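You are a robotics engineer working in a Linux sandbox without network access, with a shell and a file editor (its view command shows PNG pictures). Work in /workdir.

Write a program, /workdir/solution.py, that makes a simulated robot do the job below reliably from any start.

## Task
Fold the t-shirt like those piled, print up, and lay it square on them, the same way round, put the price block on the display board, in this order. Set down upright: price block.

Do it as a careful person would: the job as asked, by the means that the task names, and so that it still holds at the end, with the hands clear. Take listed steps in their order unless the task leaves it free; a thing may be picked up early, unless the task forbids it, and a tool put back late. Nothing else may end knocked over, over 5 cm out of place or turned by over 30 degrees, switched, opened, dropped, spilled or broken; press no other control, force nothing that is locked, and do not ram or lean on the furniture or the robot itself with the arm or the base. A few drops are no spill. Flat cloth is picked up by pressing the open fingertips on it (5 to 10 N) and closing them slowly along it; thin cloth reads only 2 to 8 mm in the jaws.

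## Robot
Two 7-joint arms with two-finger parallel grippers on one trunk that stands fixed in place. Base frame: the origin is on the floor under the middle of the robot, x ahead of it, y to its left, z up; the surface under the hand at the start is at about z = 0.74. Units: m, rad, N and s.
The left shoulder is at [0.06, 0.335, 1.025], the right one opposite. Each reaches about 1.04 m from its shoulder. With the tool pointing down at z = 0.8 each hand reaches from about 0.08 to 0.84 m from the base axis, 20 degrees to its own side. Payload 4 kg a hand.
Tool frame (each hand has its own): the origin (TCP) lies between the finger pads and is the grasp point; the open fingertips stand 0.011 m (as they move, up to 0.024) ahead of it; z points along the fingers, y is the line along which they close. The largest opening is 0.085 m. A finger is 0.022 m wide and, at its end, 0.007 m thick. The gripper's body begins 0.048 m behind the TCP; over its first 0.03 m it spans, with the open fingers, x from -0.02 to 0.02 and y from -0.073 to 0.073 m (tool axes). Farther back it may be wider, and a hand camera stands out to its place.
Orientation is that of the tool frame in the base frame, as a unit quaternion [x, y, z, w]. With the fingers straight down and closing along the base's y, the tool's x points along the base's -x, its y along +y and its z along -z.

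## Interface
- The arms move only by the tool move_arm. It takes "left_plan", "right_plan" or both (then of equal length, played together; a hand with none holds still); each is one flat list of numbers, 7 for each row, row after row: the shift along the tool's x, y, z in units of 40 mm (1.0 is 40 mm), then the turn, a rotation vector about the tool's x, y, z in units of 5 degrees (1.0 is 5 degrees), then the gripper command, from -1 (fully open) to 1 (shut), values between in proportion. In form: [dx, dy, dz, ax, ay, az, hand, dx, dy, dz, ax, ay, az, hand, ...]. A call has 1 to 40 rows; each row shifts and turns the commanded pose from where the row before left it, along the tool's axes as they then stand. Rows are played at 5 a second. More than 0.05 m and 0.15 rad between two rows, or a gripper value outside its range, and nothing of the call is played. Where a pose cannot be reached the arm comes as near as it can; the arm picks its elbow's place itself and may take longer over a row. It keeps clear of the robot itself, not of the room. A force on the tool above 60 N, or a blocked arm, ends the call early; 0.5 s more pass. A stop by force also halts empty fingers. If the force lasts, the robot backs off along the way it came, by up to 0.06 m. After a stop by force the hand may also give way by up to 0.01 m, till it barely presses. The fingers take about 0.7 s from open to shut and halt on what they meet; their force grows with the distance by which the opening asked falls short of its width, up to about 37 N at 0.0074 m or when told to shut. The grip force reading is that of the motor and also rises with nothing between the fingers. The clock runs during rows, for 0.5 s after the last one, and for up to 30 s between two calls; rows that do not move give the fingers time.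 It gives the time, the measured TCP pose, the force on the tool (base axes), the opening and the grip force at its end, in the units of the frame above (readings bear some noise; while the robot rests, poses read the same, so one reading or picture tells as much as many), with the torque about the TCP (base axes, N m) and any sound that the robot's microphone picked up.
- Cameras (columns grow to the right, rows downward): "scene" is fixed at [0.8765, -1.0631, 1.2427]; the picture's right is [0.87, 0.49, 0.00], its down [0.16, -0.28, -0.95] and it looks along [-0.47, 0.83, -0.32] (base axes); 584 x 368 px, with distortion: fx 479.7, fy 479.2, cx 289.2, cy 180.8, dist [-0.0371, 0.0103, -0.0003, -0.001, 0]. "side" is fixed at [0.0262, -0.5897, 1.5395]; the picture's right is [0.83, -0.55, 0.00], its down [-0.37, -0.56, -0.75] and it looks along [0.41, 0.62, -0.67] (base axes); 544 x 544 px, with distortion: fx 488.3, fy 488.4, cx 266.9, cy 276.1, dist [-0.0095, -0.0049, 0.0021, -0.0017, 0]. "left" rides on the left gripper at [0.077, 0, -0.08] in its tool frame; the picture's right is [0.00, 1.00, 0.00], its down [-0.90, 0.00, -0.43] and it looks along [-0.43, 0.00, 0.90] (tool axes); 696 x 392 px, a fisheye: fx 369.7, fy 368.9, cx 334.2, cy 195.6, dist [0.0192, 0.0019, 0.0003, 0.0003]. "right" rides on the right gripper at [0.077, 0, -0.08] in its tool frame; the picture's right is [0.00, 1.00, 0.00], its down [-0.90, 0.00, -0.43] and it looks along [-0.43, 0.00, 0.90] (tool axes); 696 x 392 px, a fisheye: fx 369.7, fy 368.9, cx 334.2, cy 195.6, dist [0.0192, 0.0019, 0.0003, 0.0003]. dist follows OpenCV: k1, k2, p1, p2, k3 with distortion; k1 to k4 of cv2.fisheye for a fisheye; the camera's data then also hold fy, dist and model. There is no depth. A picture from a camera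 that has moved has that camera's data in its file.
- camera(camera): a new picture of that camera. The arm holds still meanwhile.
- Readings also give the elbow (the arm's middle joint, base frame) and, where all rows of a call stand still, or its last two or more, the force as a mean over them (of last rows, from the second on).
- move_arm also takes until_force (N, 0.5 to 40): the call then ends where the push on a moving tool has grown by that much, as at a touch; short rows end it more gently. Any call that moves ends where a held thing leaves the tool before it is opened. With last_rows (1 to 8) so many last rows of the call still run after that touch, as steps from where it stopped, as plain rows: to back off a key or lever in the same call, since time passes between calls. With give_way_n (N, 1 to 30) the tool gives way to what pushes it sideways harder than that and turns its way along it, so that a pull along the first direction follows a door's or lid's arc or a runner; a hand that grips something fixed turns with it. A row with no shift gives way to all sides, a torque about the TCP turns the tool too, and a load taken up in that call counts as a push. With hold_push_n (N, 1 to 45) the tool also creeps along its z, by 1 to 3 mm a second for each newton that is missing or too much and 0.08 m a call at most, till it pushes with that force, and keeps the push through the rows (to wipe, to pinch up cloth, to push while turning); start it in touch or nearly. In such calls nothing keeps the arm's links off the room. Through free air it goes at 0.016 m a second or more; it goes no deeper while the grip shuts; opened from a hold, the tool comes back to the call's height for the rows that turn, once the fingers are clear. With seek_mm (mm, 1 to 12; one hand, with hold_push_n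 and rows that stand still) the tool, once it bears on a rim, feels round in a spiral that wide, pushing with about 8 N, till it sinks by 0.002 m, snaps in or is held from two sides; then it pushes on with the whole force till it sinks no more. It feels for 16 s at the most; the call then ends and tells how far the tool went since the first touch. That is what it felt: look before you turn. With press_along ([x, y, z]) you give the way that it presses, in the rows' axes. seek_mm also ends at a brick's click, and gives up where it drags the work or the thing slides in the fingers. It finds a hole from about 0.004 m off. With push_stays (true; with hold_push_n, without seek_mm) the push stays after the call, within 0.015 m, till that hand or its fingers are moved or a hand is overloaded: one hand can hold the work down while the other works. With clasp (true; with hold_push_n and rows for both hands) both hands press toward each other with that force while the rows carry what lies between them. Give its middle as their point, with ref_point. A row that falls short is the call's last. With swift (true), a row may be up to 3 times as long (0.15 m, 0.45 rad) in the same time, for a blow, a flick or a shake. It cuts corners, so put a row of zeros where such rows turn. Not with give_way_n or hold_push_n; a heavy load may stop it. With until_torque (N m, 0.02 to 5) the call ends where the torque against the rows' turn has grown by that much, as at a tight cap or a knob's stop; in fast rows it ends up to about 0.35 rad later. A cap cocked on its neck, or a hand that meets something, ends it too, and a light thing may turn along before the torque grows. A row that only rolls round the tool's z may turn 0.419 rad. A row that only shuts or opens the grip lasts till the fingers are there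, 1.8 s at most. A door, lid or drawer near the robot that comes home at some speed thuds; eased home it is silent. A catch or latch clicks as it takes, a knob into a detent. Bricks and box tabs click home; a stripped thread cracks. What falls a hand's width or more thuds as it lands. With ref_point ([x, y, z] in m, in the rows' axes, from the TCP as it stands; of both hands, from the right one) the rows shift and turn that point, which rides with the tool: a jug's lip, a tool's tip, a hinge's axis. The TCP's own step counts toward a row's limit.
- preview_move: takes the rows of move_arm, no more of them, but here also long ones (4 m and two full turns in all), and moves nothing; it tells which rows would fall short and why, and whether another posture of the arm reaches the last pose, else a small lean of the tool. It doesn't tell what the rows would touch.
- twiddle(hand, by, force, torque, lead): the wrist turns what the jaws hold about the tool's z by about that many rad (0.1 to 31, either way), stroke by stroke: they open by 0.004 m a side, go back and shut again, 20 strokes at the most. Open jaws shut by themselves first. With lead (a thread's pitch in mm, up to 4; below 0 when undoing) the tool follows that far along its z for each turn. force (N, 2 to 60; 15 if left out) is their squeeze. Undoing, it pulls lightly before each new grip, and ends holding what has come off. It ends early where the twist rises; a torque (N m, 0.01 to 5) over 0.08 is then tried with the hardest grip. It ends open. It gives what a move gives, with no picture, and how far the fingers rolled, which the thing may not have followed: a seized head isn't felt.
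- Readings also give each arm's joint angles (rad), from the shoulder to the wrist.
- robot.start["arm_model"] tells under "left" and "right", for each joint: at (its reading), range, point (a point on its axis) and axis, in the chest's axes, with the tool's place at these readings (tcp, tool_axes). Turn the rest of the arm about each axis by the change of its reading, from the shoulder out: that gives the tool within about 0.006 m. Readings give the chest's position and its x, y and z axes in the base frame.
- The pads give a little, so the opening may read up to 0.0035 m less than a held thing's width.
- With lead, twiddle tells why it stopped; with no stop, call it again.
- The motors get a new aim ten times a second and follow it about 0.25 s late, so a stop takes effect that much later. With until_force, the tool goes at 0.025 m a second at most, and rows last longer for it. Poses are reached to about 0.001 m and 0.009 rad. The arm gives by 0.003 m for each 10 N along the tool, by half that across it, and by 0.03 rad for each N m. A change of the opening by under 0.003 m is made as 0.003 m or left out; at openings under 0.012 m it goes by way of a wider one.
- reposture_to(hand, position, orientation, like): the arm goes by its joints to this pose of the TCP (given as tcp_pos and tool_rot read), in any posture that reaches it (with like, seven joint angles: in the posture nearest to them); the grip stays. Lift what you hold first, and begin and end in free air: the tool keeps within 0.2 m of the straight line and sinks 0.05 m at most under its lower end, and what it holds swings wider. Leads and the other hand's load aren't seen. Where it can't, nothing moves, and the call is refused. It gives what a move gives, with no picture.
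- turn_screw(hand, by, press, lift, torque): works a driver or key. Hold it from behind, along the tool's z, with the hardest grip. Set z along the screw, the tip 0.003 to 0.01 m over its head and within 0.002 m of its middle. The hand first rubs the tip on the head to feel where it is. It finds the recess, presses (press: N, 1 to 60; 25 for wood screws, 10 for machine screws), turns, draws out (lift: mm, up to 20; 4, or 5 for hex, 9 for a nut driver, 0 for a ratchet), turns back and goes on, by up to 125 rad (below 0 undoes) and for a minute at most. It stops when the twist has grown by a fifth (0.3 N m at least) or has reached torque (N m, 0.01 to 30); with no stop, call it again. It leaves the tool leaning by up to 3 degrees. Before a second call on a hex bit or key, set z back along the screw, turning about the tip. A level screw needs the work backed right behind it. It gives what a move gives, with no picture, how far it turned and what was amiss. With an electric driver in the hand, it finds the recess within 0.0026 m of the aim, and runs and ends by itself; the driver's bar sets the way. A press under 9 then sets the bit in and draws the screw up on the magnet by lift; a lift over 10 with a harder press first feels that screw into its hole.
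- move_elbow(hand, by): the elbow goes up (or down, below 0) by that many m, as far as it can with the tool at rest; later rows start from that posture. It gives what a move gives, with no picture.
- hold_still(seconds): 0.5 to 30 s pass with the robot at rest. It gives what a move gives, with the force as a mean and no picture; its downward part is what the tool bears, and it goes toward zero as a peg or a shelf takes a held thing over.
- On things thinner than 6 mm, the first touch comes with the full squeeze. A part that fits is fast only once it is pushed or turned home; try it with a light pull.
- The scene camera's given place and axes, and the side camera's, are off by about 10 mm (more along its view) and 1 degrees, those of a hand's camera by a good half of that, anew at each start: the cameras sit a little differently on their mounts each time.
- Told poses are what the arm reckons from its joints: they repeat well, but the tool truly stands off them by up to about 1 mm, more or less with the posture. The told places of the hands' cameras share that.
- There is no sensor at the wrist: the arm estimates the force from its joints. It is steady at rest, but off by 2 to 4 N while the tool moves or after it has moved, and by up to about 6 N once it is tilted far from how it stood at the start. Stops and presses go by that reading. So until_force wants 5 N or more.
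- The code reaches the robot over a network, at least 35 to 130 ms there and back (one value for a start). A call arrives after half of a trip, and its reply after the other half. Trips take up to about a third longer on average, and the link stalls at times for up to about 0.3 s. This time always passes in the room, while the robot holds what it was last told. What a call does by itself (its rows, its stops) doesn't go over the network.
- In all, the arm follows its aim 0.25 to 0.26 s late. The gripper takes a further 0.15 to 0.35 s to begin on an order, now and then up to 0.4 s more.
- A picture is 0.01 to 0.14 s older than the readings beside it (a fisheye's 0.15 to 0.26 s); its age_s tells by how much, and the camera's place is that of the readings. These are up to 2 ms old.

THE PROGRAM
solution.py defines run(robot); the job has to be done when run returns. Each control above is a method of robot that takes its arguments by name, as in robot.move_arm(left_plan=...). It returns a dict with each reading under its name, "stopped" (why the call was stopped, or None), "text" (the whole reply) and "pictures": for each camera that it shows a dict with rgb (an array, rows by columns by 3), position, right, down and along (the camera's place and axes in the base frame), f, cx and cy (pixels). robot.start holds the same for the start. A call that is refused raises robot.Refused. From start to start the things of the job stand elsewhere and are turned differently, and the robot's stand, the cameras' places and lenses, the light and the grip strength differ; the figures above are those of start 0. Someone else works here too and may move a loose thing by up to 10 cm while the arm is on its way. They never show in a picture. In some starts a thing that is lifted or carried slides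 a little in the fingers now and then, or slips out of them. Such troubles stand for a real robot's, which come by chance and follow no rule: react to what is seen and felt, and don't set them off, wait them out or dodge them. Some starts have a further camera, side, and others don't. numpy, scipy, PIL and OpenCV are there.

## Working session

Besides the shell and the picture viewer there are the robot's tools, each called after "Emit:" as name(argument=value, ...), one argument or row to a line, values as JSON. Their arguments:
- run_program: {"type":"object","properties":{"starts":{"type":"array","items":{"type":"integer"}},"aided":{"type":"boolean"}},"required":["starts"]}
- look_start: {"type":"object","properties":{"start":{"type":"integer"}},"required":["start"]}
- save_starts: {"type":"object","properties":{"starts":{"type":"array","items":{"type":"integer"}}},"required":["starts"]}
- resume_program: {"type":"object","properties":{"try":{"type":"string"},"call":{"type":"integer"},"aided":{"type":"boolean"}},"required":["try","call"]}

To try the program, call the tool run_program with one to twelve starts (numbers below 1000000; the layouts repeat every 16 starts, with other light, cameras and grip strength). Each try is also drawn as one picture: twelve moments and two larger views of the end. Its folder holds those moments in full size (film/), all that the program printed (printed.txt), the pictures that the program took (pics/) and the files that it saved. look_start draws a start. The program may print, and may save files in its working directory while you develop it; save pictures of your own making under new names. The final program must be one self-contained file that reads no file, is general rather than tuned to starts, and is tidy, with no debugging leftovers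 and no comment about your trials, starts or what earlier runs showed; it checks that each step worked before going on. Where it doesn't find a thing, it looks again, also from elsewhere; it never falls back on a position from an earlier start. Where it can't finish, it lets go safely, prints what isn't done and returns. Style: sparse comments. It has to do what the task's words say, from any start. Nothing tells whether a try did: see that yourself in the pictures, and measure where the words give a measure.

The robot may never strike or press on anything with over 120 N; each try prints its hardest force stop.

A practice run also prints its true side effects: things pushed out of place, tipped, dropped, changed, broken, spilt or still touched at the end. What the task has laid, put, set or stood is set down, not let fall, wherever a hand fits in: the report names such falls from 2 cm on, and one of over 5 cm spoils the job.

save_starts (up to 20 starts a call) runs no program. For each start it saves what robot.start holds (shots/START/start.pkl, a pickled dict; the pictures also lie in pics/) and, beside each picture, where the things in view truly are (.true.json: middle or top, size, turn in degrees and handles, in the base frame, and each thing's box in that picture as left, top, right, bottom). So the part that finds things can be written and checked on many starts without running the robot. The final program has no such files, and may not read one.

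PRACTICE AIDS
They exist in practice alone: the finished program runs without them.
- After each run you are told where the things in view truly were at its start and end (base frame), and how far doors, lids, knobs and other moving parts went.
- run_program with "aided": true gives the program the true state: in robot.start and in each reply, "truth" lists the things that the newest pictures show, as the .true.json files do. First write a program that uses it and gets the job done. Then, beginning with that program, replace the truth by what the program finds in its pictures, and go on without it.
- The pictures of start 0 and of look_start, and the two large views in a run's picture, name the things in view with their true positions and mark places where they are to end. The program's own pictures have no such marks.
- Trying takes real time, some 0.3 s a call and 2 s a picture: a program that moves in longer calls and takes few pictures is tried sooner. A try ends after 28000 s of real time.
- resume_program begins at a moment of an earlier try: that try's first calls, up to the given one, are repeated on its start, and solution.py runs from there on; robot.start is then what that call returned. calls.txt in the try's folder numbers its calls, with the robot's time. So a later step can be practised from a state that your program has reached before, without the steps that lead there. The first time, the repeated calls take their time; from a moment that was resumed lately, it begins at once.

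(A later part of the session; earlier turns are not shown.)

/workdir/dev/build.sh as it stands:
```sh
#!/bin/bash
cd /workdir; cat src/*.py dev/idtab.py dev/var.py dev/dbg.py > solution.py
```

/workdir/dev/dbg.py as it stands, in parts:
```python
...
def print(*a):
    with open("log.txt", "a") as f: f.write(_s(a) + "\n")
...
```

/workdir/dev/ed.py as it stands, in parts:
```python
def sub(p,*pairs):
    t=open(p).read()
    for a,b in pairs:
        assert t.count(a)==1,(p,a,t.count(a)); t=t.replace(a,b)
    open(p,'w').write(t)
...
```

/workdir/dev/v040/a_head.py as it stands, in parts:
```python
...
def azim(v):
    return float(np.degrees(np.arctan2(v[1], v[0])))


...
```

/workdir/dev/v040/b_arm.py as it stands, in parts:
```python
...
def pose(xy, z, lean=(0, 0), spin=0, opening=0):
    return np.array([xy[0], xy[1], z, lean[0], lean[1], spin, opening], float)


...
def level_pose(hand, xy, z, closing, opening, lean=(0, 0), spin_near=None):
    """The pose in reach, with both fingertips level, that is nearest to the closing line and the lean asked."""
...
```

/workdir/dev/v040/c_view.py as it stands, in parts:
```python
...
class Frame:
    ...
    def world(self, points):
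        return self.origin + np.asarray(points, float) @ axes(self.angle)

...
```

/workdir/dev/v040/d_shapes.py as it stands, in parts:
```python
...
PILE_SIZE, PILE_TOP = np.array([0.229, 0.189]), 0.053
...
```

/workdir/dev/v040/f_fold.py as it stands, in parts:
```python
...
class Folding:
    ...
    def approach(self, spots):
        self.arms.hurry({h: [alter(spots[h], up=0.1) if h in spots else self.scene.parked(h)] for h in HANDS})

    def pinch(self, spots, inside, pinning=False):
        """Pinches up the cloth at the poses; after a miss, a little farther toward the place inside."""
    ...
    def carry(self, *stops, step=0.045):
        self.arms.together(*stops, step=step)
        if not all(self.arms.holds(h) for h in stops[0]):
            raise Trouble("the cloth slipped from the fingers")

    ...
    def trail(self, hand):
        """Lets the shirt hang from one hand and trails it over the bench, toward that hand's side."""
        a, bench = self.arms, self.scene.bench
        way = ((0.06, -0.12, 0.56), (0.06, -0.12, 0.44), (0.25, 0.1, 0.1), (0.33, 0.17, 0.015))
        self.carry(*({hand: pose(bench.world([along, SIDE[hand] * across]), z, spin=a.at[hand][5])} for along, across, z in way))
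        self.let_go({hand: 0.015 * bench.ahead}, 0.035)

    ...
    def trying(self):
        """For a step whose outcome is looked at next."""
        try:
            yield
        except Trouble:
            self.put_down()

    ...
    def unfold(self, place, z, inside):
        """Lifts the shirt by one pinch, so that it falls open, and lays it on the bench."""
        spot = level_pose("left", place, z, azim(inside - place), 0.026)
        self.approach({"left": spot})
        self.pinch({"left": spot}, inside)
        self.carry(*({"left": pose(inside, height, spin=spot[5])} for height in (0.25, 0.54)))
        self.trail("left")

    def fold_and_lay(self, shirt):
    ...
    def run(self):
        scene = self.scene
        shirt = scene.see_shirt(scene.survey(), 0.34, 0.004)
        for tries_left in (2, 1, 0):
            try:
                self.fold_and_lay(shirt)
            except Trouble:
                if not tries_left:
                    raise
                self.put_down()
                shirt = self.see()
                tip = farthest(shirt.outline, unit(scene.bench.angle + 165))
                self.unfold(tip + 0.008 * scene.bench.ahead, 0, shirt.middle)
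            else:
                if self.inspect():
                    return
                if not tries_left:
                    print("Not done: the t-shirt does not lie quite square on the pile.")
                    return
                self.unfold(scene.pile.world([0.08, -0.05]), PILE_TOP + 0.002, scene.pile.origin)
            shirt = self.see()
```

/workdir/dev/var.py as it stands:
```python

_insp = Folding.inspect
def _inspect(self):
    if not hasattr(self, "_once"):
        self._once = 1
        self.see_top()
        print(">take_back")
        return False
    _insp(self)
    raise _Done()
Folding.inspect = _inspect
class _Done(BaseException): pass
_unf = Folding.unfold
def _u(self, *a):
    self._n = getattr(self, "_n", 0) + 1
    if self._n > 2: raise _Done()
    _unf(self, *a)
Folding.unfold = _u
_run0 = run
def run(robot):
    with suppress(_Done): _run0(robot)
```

```bash
cd /workdir && cat src/a_head.py src/b_arm.py src/e_scene.py src/d_shapes.py
```

```text
"""Fold the t-shirt onto its pile, then stand the price block on the display board."""
from contextlib import contextmanager, suppress
from itertools import combinations

import cv2
import numpy as np
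from scipy.ndimage import map_coordinates
from scipy.optimize import least_squares, minimize
from scipy.spatial.transform import Rotation as Rot

HANDS = ("left", "right")
SIDE = {"left": 1, "right": -1}
OTHER = {"left": "right", "right": "left"}
SHOULDER = {h: np.array([0.06, 0.335 * SIDE[h], 1.025]) for h in HANDS}
UPPER_ARM, FOREARM = 0.4208, 0.3143
TABLE = 0.74
OPEN = 0.085


def unit(deg):
    return np.array([np.cos(np.radians(deg)), np.sin(np.radians(deg))])


def azim(v):
    return float(np.degrees(np.arctan2(v[1], v[0])))


def wrap(deg, half=180):
    return (deg + half) % (2 * half) - half


def norm(v):
    return float(np.linalg.norm(v))


def axes(deg):
    """Rows: the direction deg and the direction to its left."""
    return np.array([unit(deg), unit(deg + 90)])


# ---------------------------------------------------------------- hand poses
# A pose is [x, y, height, lean x, lean y, spin, opening]: the middle between the fingertips, the height of their
# lowest corner over the table, the way the fingers point off the vertical (degrees), the side that the camera
# is on (degrees), and the opening.

def pose(xy, z, lean=(0, 0), spin=0, opening=0):
    return np.array([xy[0], xy[1], z, lean[0], lean[1], spin, opening], float)


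def alter(s, xy=None, z=None, lean=None, spin=None, opening=None, by=(0, 0), up=0):
    old = (s[:2], s[2], s[3:5], s[5], s[6])
    s = pose(*(o if n is None else n for o, n in zip(old, (xy, z, lean, spin, opening))))
    s[:3] += [by[0], by[1], up]
    return s


def tool_axes(lean, spin):
    turn = Rot.from_rotvec([lean[1], -lean[0], 0], degrees=True) * Rot.from_euler("z", spin, degrees=True)
    return turn.as_matrix() * [1, -1, -1]


def tip_offset(tool, opening):
    """From the TCP to the point that a pose gives."""
    ahead = 0.024 - 0.057 * (1 - np.sqrt(1 - ((opening / 2 - 0.005) / 0.057) ** 2))
    drop = abs(tool[2, 0]) * 0.011 + abs(tool[2, 1]) * (opening / 2 + 0.007)
    return tool[:, 2] * ahead - [0, 0, drop + TABLE]


def tcp_of(s):
    tool = tool_axes(s[3:5], s[5])
    return s[:3] - tip_offset(tool, s[6]), tool


def joints_of(hand, tcp, tool):
    """Where the elbow, when it is up, and the wrist are, from the shoulder."""
    wrist = tcp - 0.31 * tool[:, 2] - SHOULDER[hand]
    span = norm(wrist)
    out = wrist / span
    up = np.array([0, 0, 1.0]) - out[2] * out
    dip = np.arccos(np.clip((span ** 2 + FOREARM ** 2 - UPPER_ARM ** 2) / (2 * span * FOREARM), -1, 1))
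    return wrist - FOREARM * (np.cos(dip) * out - np.sin(dip) * up / norm(up)), wrist


def strain(hand, s):
    """How far the arm is overstretched, and how far it is cramped (in reach: both 0 or less)."""
    tcp, tool = tcp_of(s)
    elbow, wrist = joints_of(hand, tcp, tool)
    span = norm(wrist)
    bend = np.arccos(np.clip((wrist - elbow) @ tool[:, 2] / FOREARM, -1, 1)) if span > 0.4 else 0
    return max(span - 0.705, 0.2 * (bend - 1.88)), 0.32 - span


def fit(hand, s):
    """The pose, leant outward or inward just as far as the arm's reach asks, and drawn in if that won't do."""
    far, cramped = strain(hand, s)
    if max(far, cramped) <= 0:
        return s
    out = s[:3] + [0, 0, TABLE] - SHOULDER[hand]
    if far > 0:
        which, utmost = 0, unit(azim(out)) * azim([-out[2], norm(out[:2])])
    else:
        which, utmost = 1, s[3:5] - 70 * unit(azim(out))
    low, high = s[3:5], utmost
    for _ in range(9):
        middle = (low + high) / 2
        if strain(hand, alter(s, lean=middle))[which] > 0:
            low = middle
        else:
            high = middle
    s = alter(s, lean=high)
    return alter(s, by=-unit(azim(out)) * max(strain(hand, s)[0] - 0.015, 0))


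def level_pose(hand, xy, z, closing, opening, lean=(0, 0), spin_near=None):
    """The pose in reach, with both fingertips level, that is nearest to the closing line and the lean asked."""
    near = azim(xy - SHOULDER[hand][:2]) if spin_near is None else spin_near
    spin = near + wrap(closing + 90 - near, 90)
    pitch = np.dot(lean, unit(spin))
    options = sorted(((t, p) for t in range(-60, 61, 6) for p in range(-60, 61, 3)),
                     key=lambda o: o[0] ** 2 + 0.5 * (o[1] - pitch) ** 2)
    for turn, p in options:
        s = pose(xy, z, p * unit(spin + turn), spin + turn, opening)
        wrist = SHOULDER[hand] + joints_of(hand, *tcp_of(s))[1]
        if max(strain(hand, s)) <= 0 and norm((wrist - SHOULDER[OTHER[hand]])[:2]) > 0.24:
            return s
    return fit(hand, pose(xy, z, lean, spin, opening))


class Trouble(Exception):
    """A step did not work."""


class Arms:
    def __init__(self, robot):
        self.robot = robot
        self.reading = robot.start
        self.aim, self.at = {}, {}
        for h in HANDS:
            self.take_stock(h, min(self.width(h), OPEN))

    def tcp(self, hand):
        return np.array(self.reading[hand + "_tcp_pos"], float), Rot.from_quat(self.reading[hand + "_tool_rot"]).as_matrix()

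    def width(self, hand):
        return self.reading[hand + "_gripper_width"]

    def force(self, hand):
        return np.array(self.reading[hand + "_ft_force"], float)

    def take_stock(self, hand, opening):
        tcp, tool = self.aim[hand] = self.tcp(hand)
        lean = np.degrees(np.arccos(np.clip(-tool[2, 2], -1, 1))) * unit(azim(tool[:, 2]))
        spin = azim((tool_axes(lean, 0) * [1, -1, -1]).T @ tool[:, 0])
        near = azim(tcp - SHOULDER[hand]) - SIDE[hand] * np.degrees(self.reading[hand + "_joint angles"][6])
        if hand in self.at:
            near = self.at[hand][5]
        tip = tcp + tip_offset(tool, opening)
        self.at[hand] = pose(tip, tip[2], lean, near + wrap(spin - near), opening)

    def holds(self, hand, least=0.001):
        return self.at[hand][6] == 0 and self.width(hand) > least

    def play(self, tracks, **options):
        """Plays one pose a row for each hand. False if the robot stopped or fell short."""
        for first in range(0, len(next(iter(tracks.values()))), 40):
            plans = {}
            for h, track in tracks.items():
                rows = []
                for s in track[first:first + 40]:
                    (p, tool), (q, turned) = self.aim[h], tcp_of(s)
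                    turn = Rot.from_matrix(tool.T @ turned).as_rotvec(degrees=True)
                    rows += [*(tool.T @ (q - p) / 0.04), *(turn / 5), np.clip(1 - 2 * s[6] / OPEN, -1, 1)]
                    self.aim[h], self.at[h] = (q, turned), s
                plans[h + "_plan"] = [float(v) for v in rows]
            self.reading = self.robot.move_arm(**plans, **options)
            cut_short = self.reading["stopped"] or "out of reach" in self.reading["text"]
            if cut_short or any(norm(self.tcp(h)[0] - self.aim[h][0]) > 0.02 for h in tracks):
                for h, track in tracks.items():
                    self.take_stock(h, min((s[6] for s in track), key=lambda o: abs(o - self.width(h))))
                return False
        return True

    def rows(self, ways, step, limit):
        tracks = {h: [self.at[h]] for h in ways}
        for k in range(max(len(way) for way in ways.values())):
            ends = {h: (tracks[h][-1], fit(h, way[min(k, len(way) - 1)])) for h, way in ways.items()}
            n = 1 + int(max(max(norm(b[:3] - a[:3]) / step, norm(b[3:6] - a[3:6]) / (8 * limit)) for a, b in ends.values()))
            for n in range(n, n + 60):
                legs = {h: [a + (b - a) * t for t in np.linspace(0, 1, n + 1)] for h, (a, b) in ends.items()}
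                for h, leg in legs.items():
                    slack = leg[0] - fit(h, leg[0])
                    legs[h] = [fit(h, s) + slack * (1 - i / n) for i, s in enumerate(leg)]
                frames = [[tcp_of(s) for s in leg] for leg in legs.values()]
                if all(norm(p - q) < 0.05 * limit and Rot.from_matrix(a.T @ b).magnitude() < 0.15 * limit
                       for leg in frames for (p, a), (q, b) in zip(leg, leg[1:])):
                    break
            for h in ways:
                tracks[h] += legs[h][1:]
        return {h: track[1:] for h, track in tracks.items()}

    def go(self, ways, step=0.045, **options):
        """ways: for each hand its poses in turn. step: metres a row."""
        for _ in range(4):
            tracks = self.rows(ways, step, 2.4 if options.get("swift") else 0.98)
            if self.play(tracks, **options):
                return
            still_held = "left the tool" in self.reading["text"] and all(map(self.holds, ways))
            if "out of reach" not in self.reading["text"] and not still_held:
                break
            done = sum(np.linalg.norm((np.array(t) - self.at[h])[:, :3], axis=1) for h, t in tracks.items()).argmin()
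            ways = {h: track[done:] for h, track in tracks.items()}
            self.untwist()
            self.raise_elbows(0.01)
        raise Trouble(self.reading["stopped"] or "a hand did not get there")

    def hurry(self, ways):
        self.go(ways, 0.08, swift=True)

    def together(self, *stops, step=0.045):
        """Each stop gives a pose for each hand. Where one hand has to fall short, the other does so too."""
        short = [max((fit(h, s)[:2] - s[:2] for h, s in stop.items()), key=norm) for stop in stops]
        self.go({h: [alter(stop[h], by=by) for stop, by in zip(stops, short)] for h in stops[0]}, step)

    def feel(self, hand, s, force):
        """Moves toward the pose till something is touched. False if nothing was."""
        return not self.play(self.rows({hand: [s]}, 0.003, 0.98), until_force=force)

    def raise_elbows(self, allowed=0.04):
        for h in HANDS:
            sag = SHOULDER[h][2] + joints_of(h, *self.aim[h])[0][2] - self.reading[h + "_elbow"][2]
            if sag > allowed:
                with suppress(self.robot.Refused):
                    self.reading = self.robot.move_elbow(hand=h, by=float(min(sag - 0.003, 0.2)))

    def untwist(self):
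        """Brings an arm that has wound itself up back to the plain posture, if its hand is empty and in free air."""
        for h in HANDS:
            q = self.reading[h + "_joint angles"]
            free = self.at[h][2] > 0.13 and self.at[h][6] > 0 and self.width(h) < self.at[h][6] + 0.005
            if free and (min(q[1], q[5]) < 0 or max(abs(q[0]), abs(q[2]), abs(q[4])) > 1.5):
                tcp, tool = self.aim[h]
                with suppress(self.robot.Refused):
                    self.reading = self.robot.reposture_to(
                        hand=h, position=tcp.tolist(), orientation=Rot.from_matrix(tool).as_quat().tolist(),
                        like=[0, 0.6, -0.4, 1.6, 0.25, 1.0, 0])
                    self.take_stock(h, self.at[h][6])


# ---------------------------------------------------------------- looking round

def looking_down(xy, height):
    """The pose that has the camera straight over the place."""
    return pose(np.array(xy) - [0.031, 0], height - 0.115, (25, 0), 0, OPEN)


class Scene:
    """Where things are. The bench is the free stretch of table beside the board, where the shirt is folded."""

    def __init__(self, robot, arms):
        self.robot, self.arms = robot, arms
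        self.mount = {h: View(robot.start["pictures"][h]).find_mount(*arms.tcp(h)) for h in HANDS}
        self.bench = Frame([0.4, 0], 0)
        self.board = self.pile = None

    def view(self, hand):
        return View(self.robot.camera(camera=hand)["pictures"][hand], self.mount[hand])

    def parked(self, hand):
        return pose(self.bench.origin + [0.12, SIDE[hand] * 0.46], 0.22, (0, -10 * SIDE[hand]), 0, 0.035)

    def look(self, hand, xy, height):
        self.arms.hurry({hand: [looking_down(xy, height)] * 2, OTHER[hand]: [self.parked(OTHER[hand])]})
        self.arms.untwist()
        view = self.view(hand)
        self.arms.raise_elbows()
        return view

    def looks(self, hand, xy, height):
        """Pictures from straight over a place and then, as long as more are asked for, from round it."""
        yield self.look(hand, xy, height)
        for aside in ([0.07, 0], [0.04, 0.15], [0.04, -0.15], [-0.12, 0]):
            yield self.look(hand, xy + aside, max(height, 0.52))

    def overviews(self):
        """The pictures from the start and then, as long as more are asked for, others from along the table."""
        yield [View(self.robot.start["pictures"][h], self.mount[h]) for h in HANDS]
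        for y in (0.3, 0.05, 0.55):
            yield [self.look(h, [0.52, SIDE[h] * y], 0.52) for h in HANDS]

    def survey(self):
        """Finds the pile, chooses the bench and tells where the loose shirt lies."""
        piles, heaps = [], []
        for views in self.overviews():
            for view in views:
                chart = Map(view, view.target(), 0.4, 0.03, 0.003)
                for patch in chart.patches(chart.yellow, 0.008):
                    rim = (patch.distance > 0.009) & (patch.distance < 0.03) & ~chart.hidden
                    on_wood = np.mean(chart.warmth[rim] > 0.2) > 0.2
                    (piles if on_wood else heaps).append(patch)
            if piles and heaps:
                break
        else:
            raise Trouble("the t-shirt or its pile is not to be seen")
        pile, heap = (max(found, key=lambda p: p.area).middle for found in (piles, heaps))
        self.bench = Frame([0.4, (pile[1] + heap[1]) / 2], 0)
        self.see_pile(pile)
        y = min(self.board.world(rectangle(BOARD_SIZE))[:, 1].min() - 0.3, max(0, heap[1] + 0.15))
        turn = np.clip(-45 * y, -8, 13)
        self.bench = Frame([max(self.board.origin[0] - 0.225, 0.39), y - 0.15 * unit(turn)[1]], turn)
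        return heap

    def see_board(self, view, near):
        """Takes the board's place from the picture. False if it doesn't show it."""
        chart = Map(view, near, 0.3, BOARD_TOP)
        for patch in chart.patches(chart.tidy(chart.warmth > 0.2) & ~chart.hidden, 0.03):
            board, share = patch.match(rectangle(BOARD_SIZE), Frame(patch.middle, 0), range(-40, 41, 4))
            if share > 0.55:
                self.board = board
                return True
        return False

    def see_pile(self, near):
        for view in self.looks("left", near - [0.05, 0], 0.42):
            if self.see_board(view, near):
                chart = Map(view, near, 0.25, PILE_TOP - 0.005)
                for patch in chart.patches(chart.tidy(chart.yellow, 0.01), 0.02):
                    self.pile, share = patch.match(PILE, Frame(patch.middle, self.board.angle))
                    if share > 0.6:
                        return
        raise Trouble("the pile is not to be seen")

    def see_shirt(self, near, height, level=0.005):
        for attempt, view in enumerate(self.looks("left" if near[1] > 0.05 else "right", near, height)):
            chart = Map(view, near, 0.45, level)
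            beside = (abs(self.board.own(chart.xy)) > BOARD_SIZE / 2 + 0.012).any(-1)
            cloth = chart.cloth | chart.print_on_cloth()
            for patch in chart.patches(cloth & beside & (chart.xy[..., 1] < self.board.origin[1]), 0.01):
                if patch.unseen < 0.05 * (1 + attempt):
                    return patch
        raise Trouble("the t-shirt is not to be seen")


# ---------------------------------------------------------------- the things
# The shirt's cut, from the back of the neck: (toward the hem, to the side).
LENGTH, HALF_BODY, HALF_SPAN = 0.42, 0.158, 0.24
NECK, ARMHOLE = (-0.002, 0.063), (0.033, 0.138)
BODY = both_sides([(-0.002, 0), (-0.008, 0.05), NECK, ARMHOLE], [(0.2, HALF_BODY), (LENGTH, HALF_BODY), (LENGTH, 0)])
HEM = both_sides([(-0.14, HALF_BODY), (0, HALF_BODY), (0, 0)])
COLLAR = both_sides([(0.06 * np.cos(t), 0.062 * np.sin(t)) for t in np.linspace(0, np.pi / 2, 12)])

BOARD_SIZE, BOARD_TOP = np.array([0.34, 0.23]), 0.012
PILE_SIZE, PILE_TOP = np.array([0.229, 0.189]), 0.053
PILE = both_sides([(-0.11, 0), (-0.11, 0.075), (-0.1, 0.083), (0.085, 0.09), (0.1, 0.06), (0.095, 0)])
BLOCK = np.array([0.03, 0.056, 0.036])


def rectangle(size):
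    a, b = np.array(size) / 2
    return both_sides([(-a, 0), (-a, b), (a, b), (a, 0)])


def fit_box(patch, size):
    """The frame of the box whose top lies in the map's plane and that shows as the patch, and the misfit."""
    eye = patch.map.view.origin
    over = eye[2] - TABLE - patch.map.height
    ways = np.array([unit(a) for a in range(0, 360, 10)]).T
    seen = (patch.outline @ ways).max(0)
    corners = size[:2] / 2 * np.array([[1, 1], [1, -1], [-1, 1], [-1, -1]])

    def misfit(x):
        top = Frame(x[:2], np.degrees(x[2])).world(corners)
        foot = eye[:2] + (top - eye[:2]) * over / (over + size[2])
        least, most = (top @ ways).max(0), (np.concatenate([top, foot]) @ ways).max(0)
        return 900 * (np.clip(seen, least, most) - seen) + 100 * (most - seen)

    best = min((least_squares(misfit, [*patch.middle, turn]) for turn in (-1, -0.3, 0.3, 1)), key=lambda f: f.cost)
    return Frame(best.x[:2], wrap(np.degrees(best.x[2]), 90)), float(np.sqrt(np.mean(best.fun ** 2))) / 1000
```

```bash
cd /workdir && tail -32 runs/041_start14/log.txt | cut -c1-220; echo; tail -22 runs/041_start30/log.txt | cut -c1-220; grep -n -A8 take_back runs/041_start16/log.txt | cut -c1-220; wc -l runs/041_start{14,30}/calls.txt; tail -14 runs/041_start14/calls.txt | cut -c1-150;  tail -14 runs/041_start30/calls.txt | cut -c1-150
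```

```text
   pic 57 left truth [[0.469, 0.177, 0.751], [0.458, 0.173, 0.751], [0.512, 0.192, 0.751], [0.504, 0.168, 0.752]] [0.428, 0.196, 0.745] 0.24 0.784
shirt 0.0
strip_frame [0.432, 0.187] -11.7 #57
>lay_on_pile #57   [0.432, 0.187] -11.7
pinch t=147 real=740 | l at=[0.633, 0.198, 0.0] w=7.7 F=[-2.1, -2.7, 7.5] o=[-5, -26, -102] | r at=[0.609, 0.097, 0.0] w=7.9 F=[-2.9, 3.0, 8.8] o=[12, 56, 78]
carry t=150 real=798 | l at=[0.501, 0.225, 0.302] w=7.2 F=[-1.1, -3.4, 0.5] o=[-6, -27, -102] | r at=[0.48, 0.124, 0.298] w=7.7 F=[-0.9, 4.8, -1.7] o=[12, 56, 78]
take_by_fold {'left': array([0.20064259, 0.05123181]), 'right': array([ 0.18507601, -0.05187326])} #62
carry t=155 real=849 | l at=[0.688, 0.629, 0.294] w=6.7 F=[-1.1, -3.5, 0.5] o=[24, -20, -104] | r at=[0.663, 0.529, 0.278] w=6.7 F=[-1.8, 5.7, -0.8] o=[51, 73, 76]
carry t=158 real=906 | l at=[0.465, 0.729, 0.095] w=6.7 F=[0.6, -4.9, -0.9] o=[3, -30, -104] | r at=[0.455, 0.625, 0.091] w=6.7 F=[-0.8, 5.4, -1.2] o=[30, 73, 76]
   pic 65 left truth [[0.591, 0.687, 0.795], [0.587, 0.603, 0.797], [0.592, 0.669, 0.806], [0.586, 0.649, 0.805]] [0.665, 0.651, 0.793] 0.25 0.86
   pic 66 right truth [[0.591, 0.687, 0.795], [0.587, 0.603, 0.797], [0.592, 0.669, 0.806], [0.586, 0.649, 0.805]] [0.665, 0.651, 0.793] 0.25 0.86
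see_collar [0.124, 0.022] #66
carry t=161 real=965 | l at=[0.642, 0.659, 0.314] w=6.7 F=[-0.9, -4.4, 1.1] o=[23, -20, -104] | r at=[0.618, 0.559, 0.298] w=6.7 F=[-1.4, 5.6, -1.5] o=[48, 77, 76]
carry t=164 real=1004 | l at=[0.689, 0.628, 0.289] w=6.7 F=[-1.4, -4.1, 2.0] o=[24, -20, -104] | r at=[0.665, 0.528, 0.283] w=6.7 F=[-1.8, 5.9, -0.7] o=[52, 74, 76]
carry t=167 real=1054 | l at=[0.471, 0.728, 0.094] w=6.7 F=[0.3, -3.4, 0.6] o=[3, -30, -104] | r at=[0.452, 0.626, 0.092] w=6.7 F=[-1.5, 4.7, -0.8] o=[30, 74, 76]
   pic 70 left truth [[0.608, 0.695, 0.795], [0.58, 0.594, 0.798], [0.597, 0.661, 0.804], [0.592, 0.644, 0.803]] [0.664, 0.639, 0.791] 0.26 0.86
   pic 71 right truth [[0.608, 0.695, 0.795], [0.58, 0.594, 0.798], [0.597, 0.661, 0.804], [0.592, 0.645, 0.803]] [0.664, 0.639, 0.791] 0.26 0.861
see_collar [0.128, 0.008] #71
carry t=169 real=1098 | l at=[0.458, 0.728, 0.065] w=6.7 F=[1.3, -3.5, 1.2] o=[27, -36, -104] | r at=[0.439, 0.626, 0.065] w=6.7 F=[-0.3, 3.9, 1.6] o=[29, 73, 76]
   pic 77 left truth [[0.607, 0.695, 0.795], [0.578, 0.594, 0.798], [0.595, 0.661, 0.805], [0.59, 0.645, 0.803]] [0.659, 0.639, 0.791] 0.28 0.832
see_top  #77
>take_back
inspect False #77
>unfold #77  [0.605, 0.599] 0.055 [0.54, 0.666]
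pinch t=199 real=1232 | l at=[0.605, 0.599, 0.055] w=1.9 F=[-0.8, -4.1, 7.1] o=[0, 0, 44]
Trouble in carry the cloth slipped from the fingers
Trouble in unfold the cloth slipped from the fingers
Trouble in run the cloth slipped from the fingers
>put_down #80 
Not done: fold the t-shirt and lay it on the pile; put the price block on the display board (the cloth slipped from the fingers).
   pic 82 scene truth [[0.607, 0.695, 0.795], [0.578, 0.594, 0.797], [0.596, 0.661, 0.803], [0.59, 0.645, 0.803]] [0.66, 0.638, 0.79] 0.28 0.833
END real 1254

   pic 65 left truth [[0.621, 0.671, 0.8], [0.577, 0.559, 0.797], [0.563, 0.658, 0.81], [0.558, 0.6, 0.799]] [0.642, 0.619, 0.795] 0.25 0.862
   pic 66 right truth [[0.621, 0.671, 0.8], [0.577, 0.559, 0.797], [0.563, 0.658, 0.81], [0.558, 0.6, 0.799]] [0.642, 0.619, 0.795] 0.25 0.862
see_collar [0.111, -0.021] #66
carry t=177 real=1113 | l at=[0.641, 0.664, 0.308] w=4.8 F=[1.0, -3.8, -0.9] o=[23, -20, -104] | r at=[0.615, 0.561, 0.296] w=6.4 F=[-0.2, 2.8, -1.2] o=[48, 77, 76]
carry t=178 real=1137 | l at=[0.685, 0.636, 0.292] w=4.8 F=[1.1, -4.2, -1.1] o=[25, -20, -104] | r at=[0.659, 0.532, 0.271] w=6.4 F=[-0.9, 3.6, -1.2] o=[51, 73, 76]
carry t=182 real=1197 | l at=[0.463, 0.733, 0.095] w=4.8 F=[1.7, -4.4, -0.9] o=[3, -30, -104] | r at=[0.457, 0.624, 0.091] w=6.4 F=[-1.2, 4.1, -0.1] o=[30, 73, 76]
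   pic 70 left truth [[0.619, 0.676, 0.799], [0.58, 0.56, 0.798], [0.566, 0.662, 0.809], [0.561, 0.607, 0.8]] [0.645, 0.63, 0.795] 0.26 0.861
   pic 71 right truth [[0.619, 0.676, 0.799], [0.58, 0.56, 0.798], [0.566, 0.662, 0.809], [0.561, 0.607, 0.8]] [0.645, 0.63, 0.795] 0.26 0.861
see_collar [0.112, -0.011] #71
carry t=184 real=1239 | l at=[0.45, 0.733, 0.066] w=4.8 F=[1.4, -5.2, 0.4] o=[27, -36, -104] | r at=[0.445, 0.624, 0.064] w=6.4 F=[0.7, 5.4, 1.7] o=[29, 72, 76]
   pic 77 left truth [[0.618, 0.677, 0.799], [0.579, 0.56, 0.799], [0.565, 0.662, 0.809], [0.56, 0.606, 0.8]] [0.643, 0.63, 0.795] 0.28 0.835
see_top  #77
>take_back
inspect False #77
>unfold #77  [0.606, 0.602] 0.055 [0.54, 0.67]
Trouble in pinch the fingers caught no cloth
Trouble in unfold the fingers caught no cloth
Trouble in run the fingers caught no cloth
>put_down #84 
Not done: fold the t-shirt and lay it on the pile; put the price block on the display board (the fingers caught no cloth).
   pic 86 scene truth [[0.62, 0.674, 0.798], [0.58, 0.557, 0.798], [0.566, 0.66, 0.81], [0.562, 0.604, 0.799]] [0.646, 0.627, 0.795] 0.28 0.835
END real 1519
82:>take_back
83-inspect False #80
84->unfold #80  [0.625, 0.229] 0.055 [0.533, 0.253]
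85-pinch t=221 real=1291 | l at=[0.619, 0.231, 0.055] w=1.6 F=[0.4, 0.2, 5.9] o=[0, 0, 76]
86-carry t=224 real=1319 | l at=[0.533, 0.253, 0.54] w=1.6 F=[1.1, 0.4, -0.6] o=[16, -3, 76]
87-carry t=230 real=1388 | l at=[0.687, -0.016, 0.015] w=1.6 F=[-1.1, 0.0, -0.4] o=[2, -1, 76]
88-   pic 89 right truth [[0.37, -0.286, 0.742], [0.534, -0.32, 0.742], [0.634, -0.176, 0.756], [0.521, -0.209, 0.741]] [0.69, -0.082, 0.742] 0.38 0.787
89-shirt 0.0
90->fold_and_lay #89  
  82 runs/041_start14/calls.txt
  86 runs/041_start30/calls.txt
 168 total
69 167.0 s move_arm
70 167.1 s camera
71 167.4 s camera
72 169.0 s move_arm
73 172.8 s move_arm
74 175.5 s move_arm
75 179.5 s move_arm
76 189.6 s reposture_to
77 189.8 s camera
78 192.2 s move_arm
79 199.2 s move_arm
80 203.0 s move_arm
81 206.5 s move_arm
82 206.5 s camera
73 186.6 s move_arm
74 189.6 s move_arm
75 193.6 s move_arm
76 204.9 s reposture_to
77 204.9 s camera
78 207.3 s move_arm
79 215.0 s move_arm
80 216.5 s move_arm
81 223.2 s move_arm
82 224.7 s move_arm
83 227.7 s move_arm
84 229.2 s move_arm
85 232.2 s move_arm
86 232.3 s camera
```

```bash
cd /workdir && ls dev; grep -ln "resum\|start\[" dev/*.py; cat dev/dbg.py; grep -n "see_pile\|survey\|see_board" runs/041_start{14,30}/log.txt | cut -c1-200
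```

```text
all.sh
bend.py
build.sh
colb.py
colc.py
core0.py
core1.py
dbg.py
e1.py
e2.py
e3.py
e4.py
e5.py
e_job_011.py
e_job_012.py
e_job_013.py
ed.py
ev.sh
fake.py
fin.py
ids.py
idtab.py
j1.py
j2.py
j3.py
lat.py
lib.py
mont.py
off.py
p1.py
patv.py
pk.py
prof.py
reg.py
res.py
seq.py
show.sh
stages.py
tab.py
tops.py
truth.txt
util.py
v016
v017
v020
v021
v023
v024
v025
v026
v029
v031
v032
v036
v040
v1.py
var.py
var_back.py
var_redo.py
var_slip.py
vee.py
vis0.py
dev/dbg.py
dev/e1.py
dev/e_job_011.py
dev/e_job_012.py
dev/e_job_013.py
dev/fake.py
dev/j1.py
dev/j2.py
dev/j3.py
dev/res.py

import time as _time, traceback as _tb
_T0 = _time.time()
TRUTH = {}; _SEEN = set(); _N = [0]
def start_id(robot):
    return min(IDS, key=lambda s: np.linalg.norm(np.array(IDS[s]) - robot.start["left_tcp_pos"]))
def _s(x):
    if isinstance(x, (np.ndarray, float)): return str(np.round(x, 3).tolist())
    if isinstance(x, Frame): return f"{_s(x.origin)} {x.angle:.1f}"
    if isinstance(x, (tuple, list)): return " ".join(_s(v) for v in x)
    if isinstance(x, (str, int, bool, np.bool_, dict)): return str(x)
    return ""
def print(*a):
    with open("log.txt", "a") as f: f.write(_s(a) + "\n")
def log(arms, tag):
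    s = arms.reading
    print(f"{tag} t={s['t']:.0f} real={_time.time()-_T0:.0f}", *[f"| {h[0]} at={np.round(arms.at[h][:3],3).tolist()} w={arms.width(h)*1000:.1f} F={s[h+'_ft_force']} o={np.round(arms.at[h][3:6]).astype(int).tolist()}" for h in HANDS if arms.at[h][6] < 0.02 or tag == "block"])
def _wrap(owner, name, after=None, args=False):
    f = owner[name] if isinstance(owner, dict) else getattr(owner, name, None)
    if f is None: return
    def g(*a, **k):
        if args: print(">" + name, "#%d" % _N[0], a)
        try: r = f(*a, **k)
        except Trouble as e:
            print("Trouble in", name, str(e)); raise
        if after: after(a, r)
        elif r is not None: print(name, r, "#%d" % _N[0])
        return r
    if isinstance(owner, dict): owner[name] = g
    else: setattr(owner, name, g)
_wrap(Scene, "see_pile", lambda a, r: print("board", a[0].board, "pile", a[0].pile))
_wrap(Scene, "survey", lambda a, r: print("bench", a[0].bench))
_wrap(Scene, "see_shirt", lambda a, r: print("shirt", r.unseen))
for _n in ("flat_frame", "strip_frame", "hem_frame"): _wrap(globals(), _n)
for _n in ("pinch", "carry"): _wrap(Folding, _n, lambda a, r, n=_n: log(a[0].arms, n))
for _cl in (Folding, Pricing):
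    for _n in list(vars(_cl)):
        if _n[0] != "_" and _n not in ("pinch", "carry", "see", "approach", "let_go", "trying", "on_board", "hand_at", "check_grip"): _wrap(_cl, _n, args=_n.startswith(("lay", "turn", "fold", "move", "unfold", "put", "stand")))
_wrap(Arms, "go", lambda a, r: None)
_wrap(Arms, "feel", lambda a, r: log(a[0], "block"))
class Spy:
    def __init__(self, robot):
        self._r = robot; self.start = robot.start; self.Refused = robot.Refused; self._note(robot.start)
    def _note(self, r):
        for t in r.get("truth", []):
            if "centre" in t: TRUTH[t["name"]] = t
    def __getattr__(self, name):
        def call(**kw):
            _N[0] += 1
            r = getattr(self._r, name)(**kw)
            self._note(r)
            if name == "camera":
                t = TRUTH.get("yellow t-shirt")
                print("   pic", _N[0], kw["camera"], *(["truth", str(t["own_corners"]), str(t["neck"]), t["lies_open"], t["top_z"]] if t else []))
            elif name != "preview_move":
                extra = [l for l in r["text"].split("\n") if l and not l.startswith(("t:", "left_", "right_", "chest", "left joints", "right joints", "stops so far"))]
                extra = [l for l in extra if not (l.startswith("hardest") and l in _SEEN)]; _SEEN.update(extra)
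                if extra: print("   !!", _N[0], extra, str(r["left_joint angles"]), str(r["right_joint angles"]))
            return r
        return call
_run = run
def run(robot):
    try:
        spy = Spy(robot)
        _run(spy)
        spy.camera(camera="scene")
        print("END real", int(_time.time() - _T0))
    except Exception:
        print(_tb.format_exc())
```

```bash
cd /workdir && python3 - <<'E'
import cv2,glob,numpy as np
ims=[]
for s in (14,30):
    f=sorted(glob.glob(f'runs/041_start{s}/pics/*left.png'))[-1]; print(f)
    ims.append(cv2.imread(f))
cv2.imwrite('/tmp/tb.jpg',np.hstack(ims))
E
sed -n 1,80p src/c_view.py
```

```text
runs/041_start14/pics/103_left.png
runs/041_start30/pics/102_left.png
# ---------------------------------------------------------------- pictures

def finger_outline():
    """Points on the open pads' outline as a hand camera sees it, in the tool frame."""
    corners = np.array([[10.5, 43.8, 8.3], [10.5, 41.3, 8.3], [-8.2, 41.3, 8.3], [-8.2, 41.3, -20]]) / 1000
    line = np.concatenate([np.linspace(a, b, 7)[1:-1] for a, b in zip(corners, corners[1:])])
    return np.concatenate([line, line * [1, -1, 1]])


def sample(image, uv):
    return map_coordinates(image, [uv[..., 1], uv[..., 0]], order=1, mode="nearest")


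def signed_distance(mask):
    mask = mask.astype(np.uint8)
    outside, inside = (cv2.distanceTransform(m, cv2.DIST_L2, 5) for m in (1 - mask, mask))
    return cv2.GaussianBlur(outside - inside + mask - 0.5, (0, 0), 0.8)


class View:
    """A hand camera's picture. mount: the camera's shift and turn on its mount, in its own axes."""

    def __init__(self, pic, mount=None):
        self.pic = pic
        self.rgb = np.asarray(pic["rgb"], np.uint8)
        self.remount(np.zeros(6) if mount is None else mount)

    def remount(self, mount):
        told = np.array([self.pic[k] for k in ("right", "down", "along")], float).T
        self.origin = np.array(self.pic["position"], float) + told @ mount[:3]
        self.axes = told @ Rot.from_rotvec(mount[3:]).as_matrix()

    def project(self, points):
        d = (np.asarray(points, float) - self.origin) @ self.axes
        r = np.hypot(d[..., 0], d[..., 1]) + 1e-9
        t = np.arctan2(r, d[..., 2])
        scale = t * np.polyval([*self.pic["dist"][::-1], 1], t * t) / r
        return np.stack([self.pic["cx"] + self.pic["f"] * d[..., 0] * scale,
                         self.pic["cy"] + self.pic["fy"] * d[..., 1] * scale], -1)

    def target(self):
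        """The place on the table in the middle of the picture."""
        return self.origin[:2] + self.axes[:2, 2] * (TABLE - self.origin[2]) / self.axes[2, 2]

    def find_mount(self, tcp, tool):
        """The mounting error that puts the open fingers where the picture shows them."""
        value = cv2.GaussianBlur(self.rgb.max(2).astype(np.float32), (0, 0), 0.7)
        dark = value < np.maximum(0.6 * cv2.dilate(value, np.ones((7, 7))), 0.45 * np.median(value))
        _, labels = cv2.connectedComponents(cv2.morphologyEx(dark.astype(np.uint8), cv2.MORPH_OPEN, np.ones((5, 5))))
        distance = signed_distance(np.isin(labels, labels[-1][labels[-1] > 0]))
        points = tcp + finger_outline() @ tool.T
        spread = np.array([0.003, 0.003, 0.008, 0.006, 0.006, 0.006])

        def misfit(x):
            self.remount(x * spread)
            return np.concatenate([sample(distance, self.project(points)), x])

        fits = [least_squares(misfit, [x, y, 0, 0, 0, 0], loss="soft_l1", diff_step=1e-3)
                for x in (-1.5, 0.01, 1.5) for y in (-1, 1)]
        return min(fits, key=lambda f: f.cost).x * spread

    def colours(self):
        """The picture with the table made grey, at brightness 1."""
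        rgb = self.rgb.astype(np.float32)
        flat = rgb[::3, ::3].reshape(-1, 3)
        grey = flat[(flat.min(1) > 0.68 * flat.max(1)) & (flat.max(1) > 60)]
        return rgb / (np.median(grey, 0) if len(grey) > 200 else np.float32(128))


class Map:
    """A picture laid out on the level plane at a height over the table. Rows run along x, columns along y."""

    def __init__(self, view, middle, reach, height, cell=0.0015):
        self.view, self.cell, self.height = view, cell, height
        self.corner = np.asarray(middle, float) - reach
        steps = np.arange(0, 2 * reach, cell)
        self.xy = self.corner + np.stack(np.meshgrid(steps, steps, indexing="ij"), -1)
        uv = view.project(np.dstack([self.xy, np.full(self.xy.shape[:2], TABLE + height)])).astype(np.float32)
        self.rgb = cv2.remap(view.colours(), uv[..., 0], uv[..., 1], cv2.INTER_LINEAR)
        r, g, b = cv2.split(cv2.GaussianBlur(self.rgb, (0, 0), 0.001 / cell) + 0.01)
```

```bash
cd /workdir && cat dev/res.py; grep -h "^board\|^bench" runs/041_start{14,30,16}/log.txt; cat dev/var_redo.py
python3 - <<'E'
import sys; sys.path.insert(0,'dev')
from ed import sub
sub('src/f_fold.py',
('''        """Lifts the shirt by one pinch, so that it falls open, and lays it on the bench."""
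        spot = level_pose("left", place, z, azim(inside - place), 0.026)
        self.approach({"left": spot})
        self.pinch({"left": spot}, inside)
        self.carry(*({"left": pose(inside, height, spin=spot[5])} for height in (0.25, 0.54)))
        self.trail("left")
''','''        """Lifts the shirt by one pinch, so that it falls open, and lays it on the bench. False if the pinch fails."""
        spot = level_pose("left", place, z, azim(inside - place), 0.034)
        with self.trying():
            self.approach({"left": spot})
            self.pinch({"left": spot}, inside)
            self.carry(*({"left": pose(inside, height, spin=spot[5])} for height in (0.25, 0.54)))
            self.trail("left")
            return True
        return False
'''),
('''                if not tries_left:
                    print("Not done: the t-shirt does not lie quite square on the pile.")
                    return
                self.unfold(scene.pile.world([0.08, -0.05]), PILE_TOP + 0.002, scene.pile.origin)
''','''                if not (tries_left and self.unfold(scene.pile.world([0.08, -0.05]), PILE_TOP, scene.pile.origin)):
                    print("Not done: the t-shirt does not lie square on the pile.")
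                    return
'''))
E
```

```text
exec(open('/workdir/dev/off.py').read())
T={}
for k in sys.argv[1:]:
    R=f'/workdir/runs/{k}'; sc=scene_of(R); f=final_pic(R); view(f); view(glob.glob(R+'/pics/0[0-9][1-9]_right.png')[0])
    n=int(re.search(r'inspect \w+ #(\d+)',open(R+'/log.txt').read()).group(1))
    t=float(open(R+'/calls.txt').read().split('\n')[[l.split()[0] if l.split() else '' for l in open(R+'/calls.txt')].index(str(n))].split()[1])
    T[t]=[[[*F.origin.tolist(),F.angle] for F in(sc.bench,sc.board,sc.pile)],{h:np.load(f'{R}/pics/mount_{h}.npy').tolist() for h in HANDS}]
    print(k,n,t)
open('/workdir/dev/var.py','w').write(f'''
RES={T}
def run(robot):
    fr,m=RES[min(RES,key=lambda t:abs(t-robot.start["t"]))]
    sc=Scene.__new__(Scene); sc.robot=robot; sc.arms=Arms(robot); sc.mount={{h:np.array(v) for h,v in m.items()}}
    sc.bench,sc.board,sc.pile=(Frame(f[:2],f[2]) for f in fr)
    robot.camera(camera="scene")
    Folding(sc).inspect()
''')
board [0.505, 0.676] -15.2 pile [0.539, 0.665] -13.9
bench [0.39, 0.194] -7.8
board [0.506, 0.677] -15.4 pile [0.54, 0.666] -13.9
board [0.507, 0.681] -15.7 pile [0.54, 0.669] -14.1
bench [0.39, 0.192] -7.7
board [0.507, 0.682] -15.7 pile [0.54, 0.67] -14.2
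board [0.499, 0.245] 16.4 pile [0.533, 0.253] 17.7
bench [0.39, -0.239] 9.6
board [0.499, 0.245] 16.4 pile [0.533, 0.253] 17.7
board [0.498, 0.245] 16.4 pile [0.534, 0.252] 17.6

_insp = Folding.inspect
def _inspect(self):
    r = _insp(self)
    if not hasattr(self, "_once"):
        self._once = 1
        return False
    return r
Folding.inspect = _inspect
_spread = Folding.spread
class _Done(BaseException): pass
def _sp(self, shirt):
    k = start_id(self.scene.robot)
    if k % 2 and not hasattr(self, "_once"):
        self._once = 1
        tip = farthest(shirt.outline, unit(k * 57))
        self.unfold(tip + 0.012 * unit(azim(shirt.middle - tip)), 0, shirt.middle)
        shirt = self.see()
    r = _spread(self, shirt)
    if hasattr(self, "_once"): raise _Done()
    return r
Folding.spread = _sp
_run0 = run
def run(robot):
    with suppress(_Done): _run0(robot)
```

View /tmp/tb.jpg

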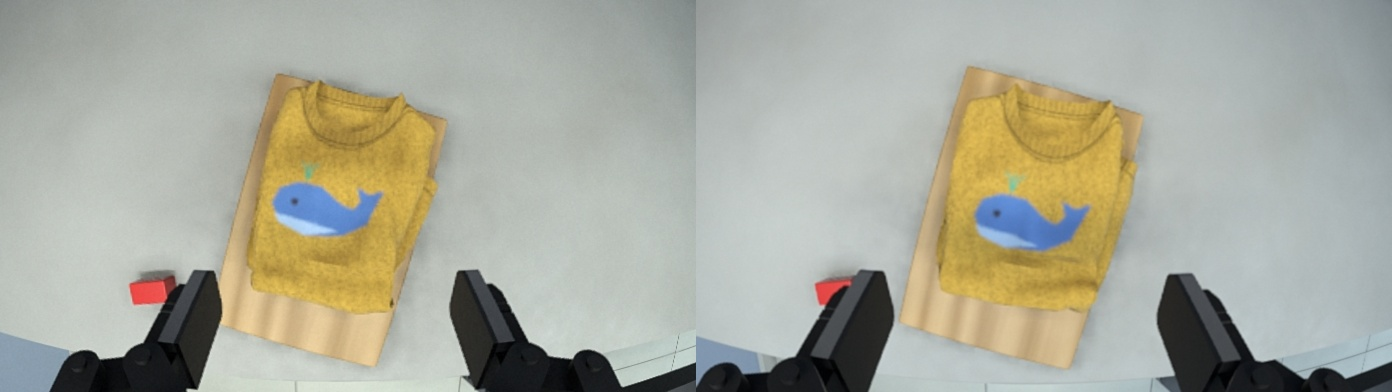

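```bash
cd /workdir && : > dev/var.py && dev/build.sh && python3 dev/fake.py 33 | tail -2 | cut -c1-200; cat src/*.py > solution.py; python3 -m pyflakes solution.py 2>&1 | head; python3 -c "import solution"; grep -n "print(\|open(\|truth" solution.py; mkdir -p dev/v042; cp src/*.py dev/v042/
```

```text
END real 28

python3.13: No module named pyflakes
606:def shows_print(shirt):
794:            face_up = shows_print(shirt)
976:        return shows_print(top) and max(map(abs, errors)) < 0.025
1019:                    print("Not done: the t-shirt does not lie square on the pile.")
1116:        print(f"Not done: {'; '.join(to_do)} ({trouble}).")
```

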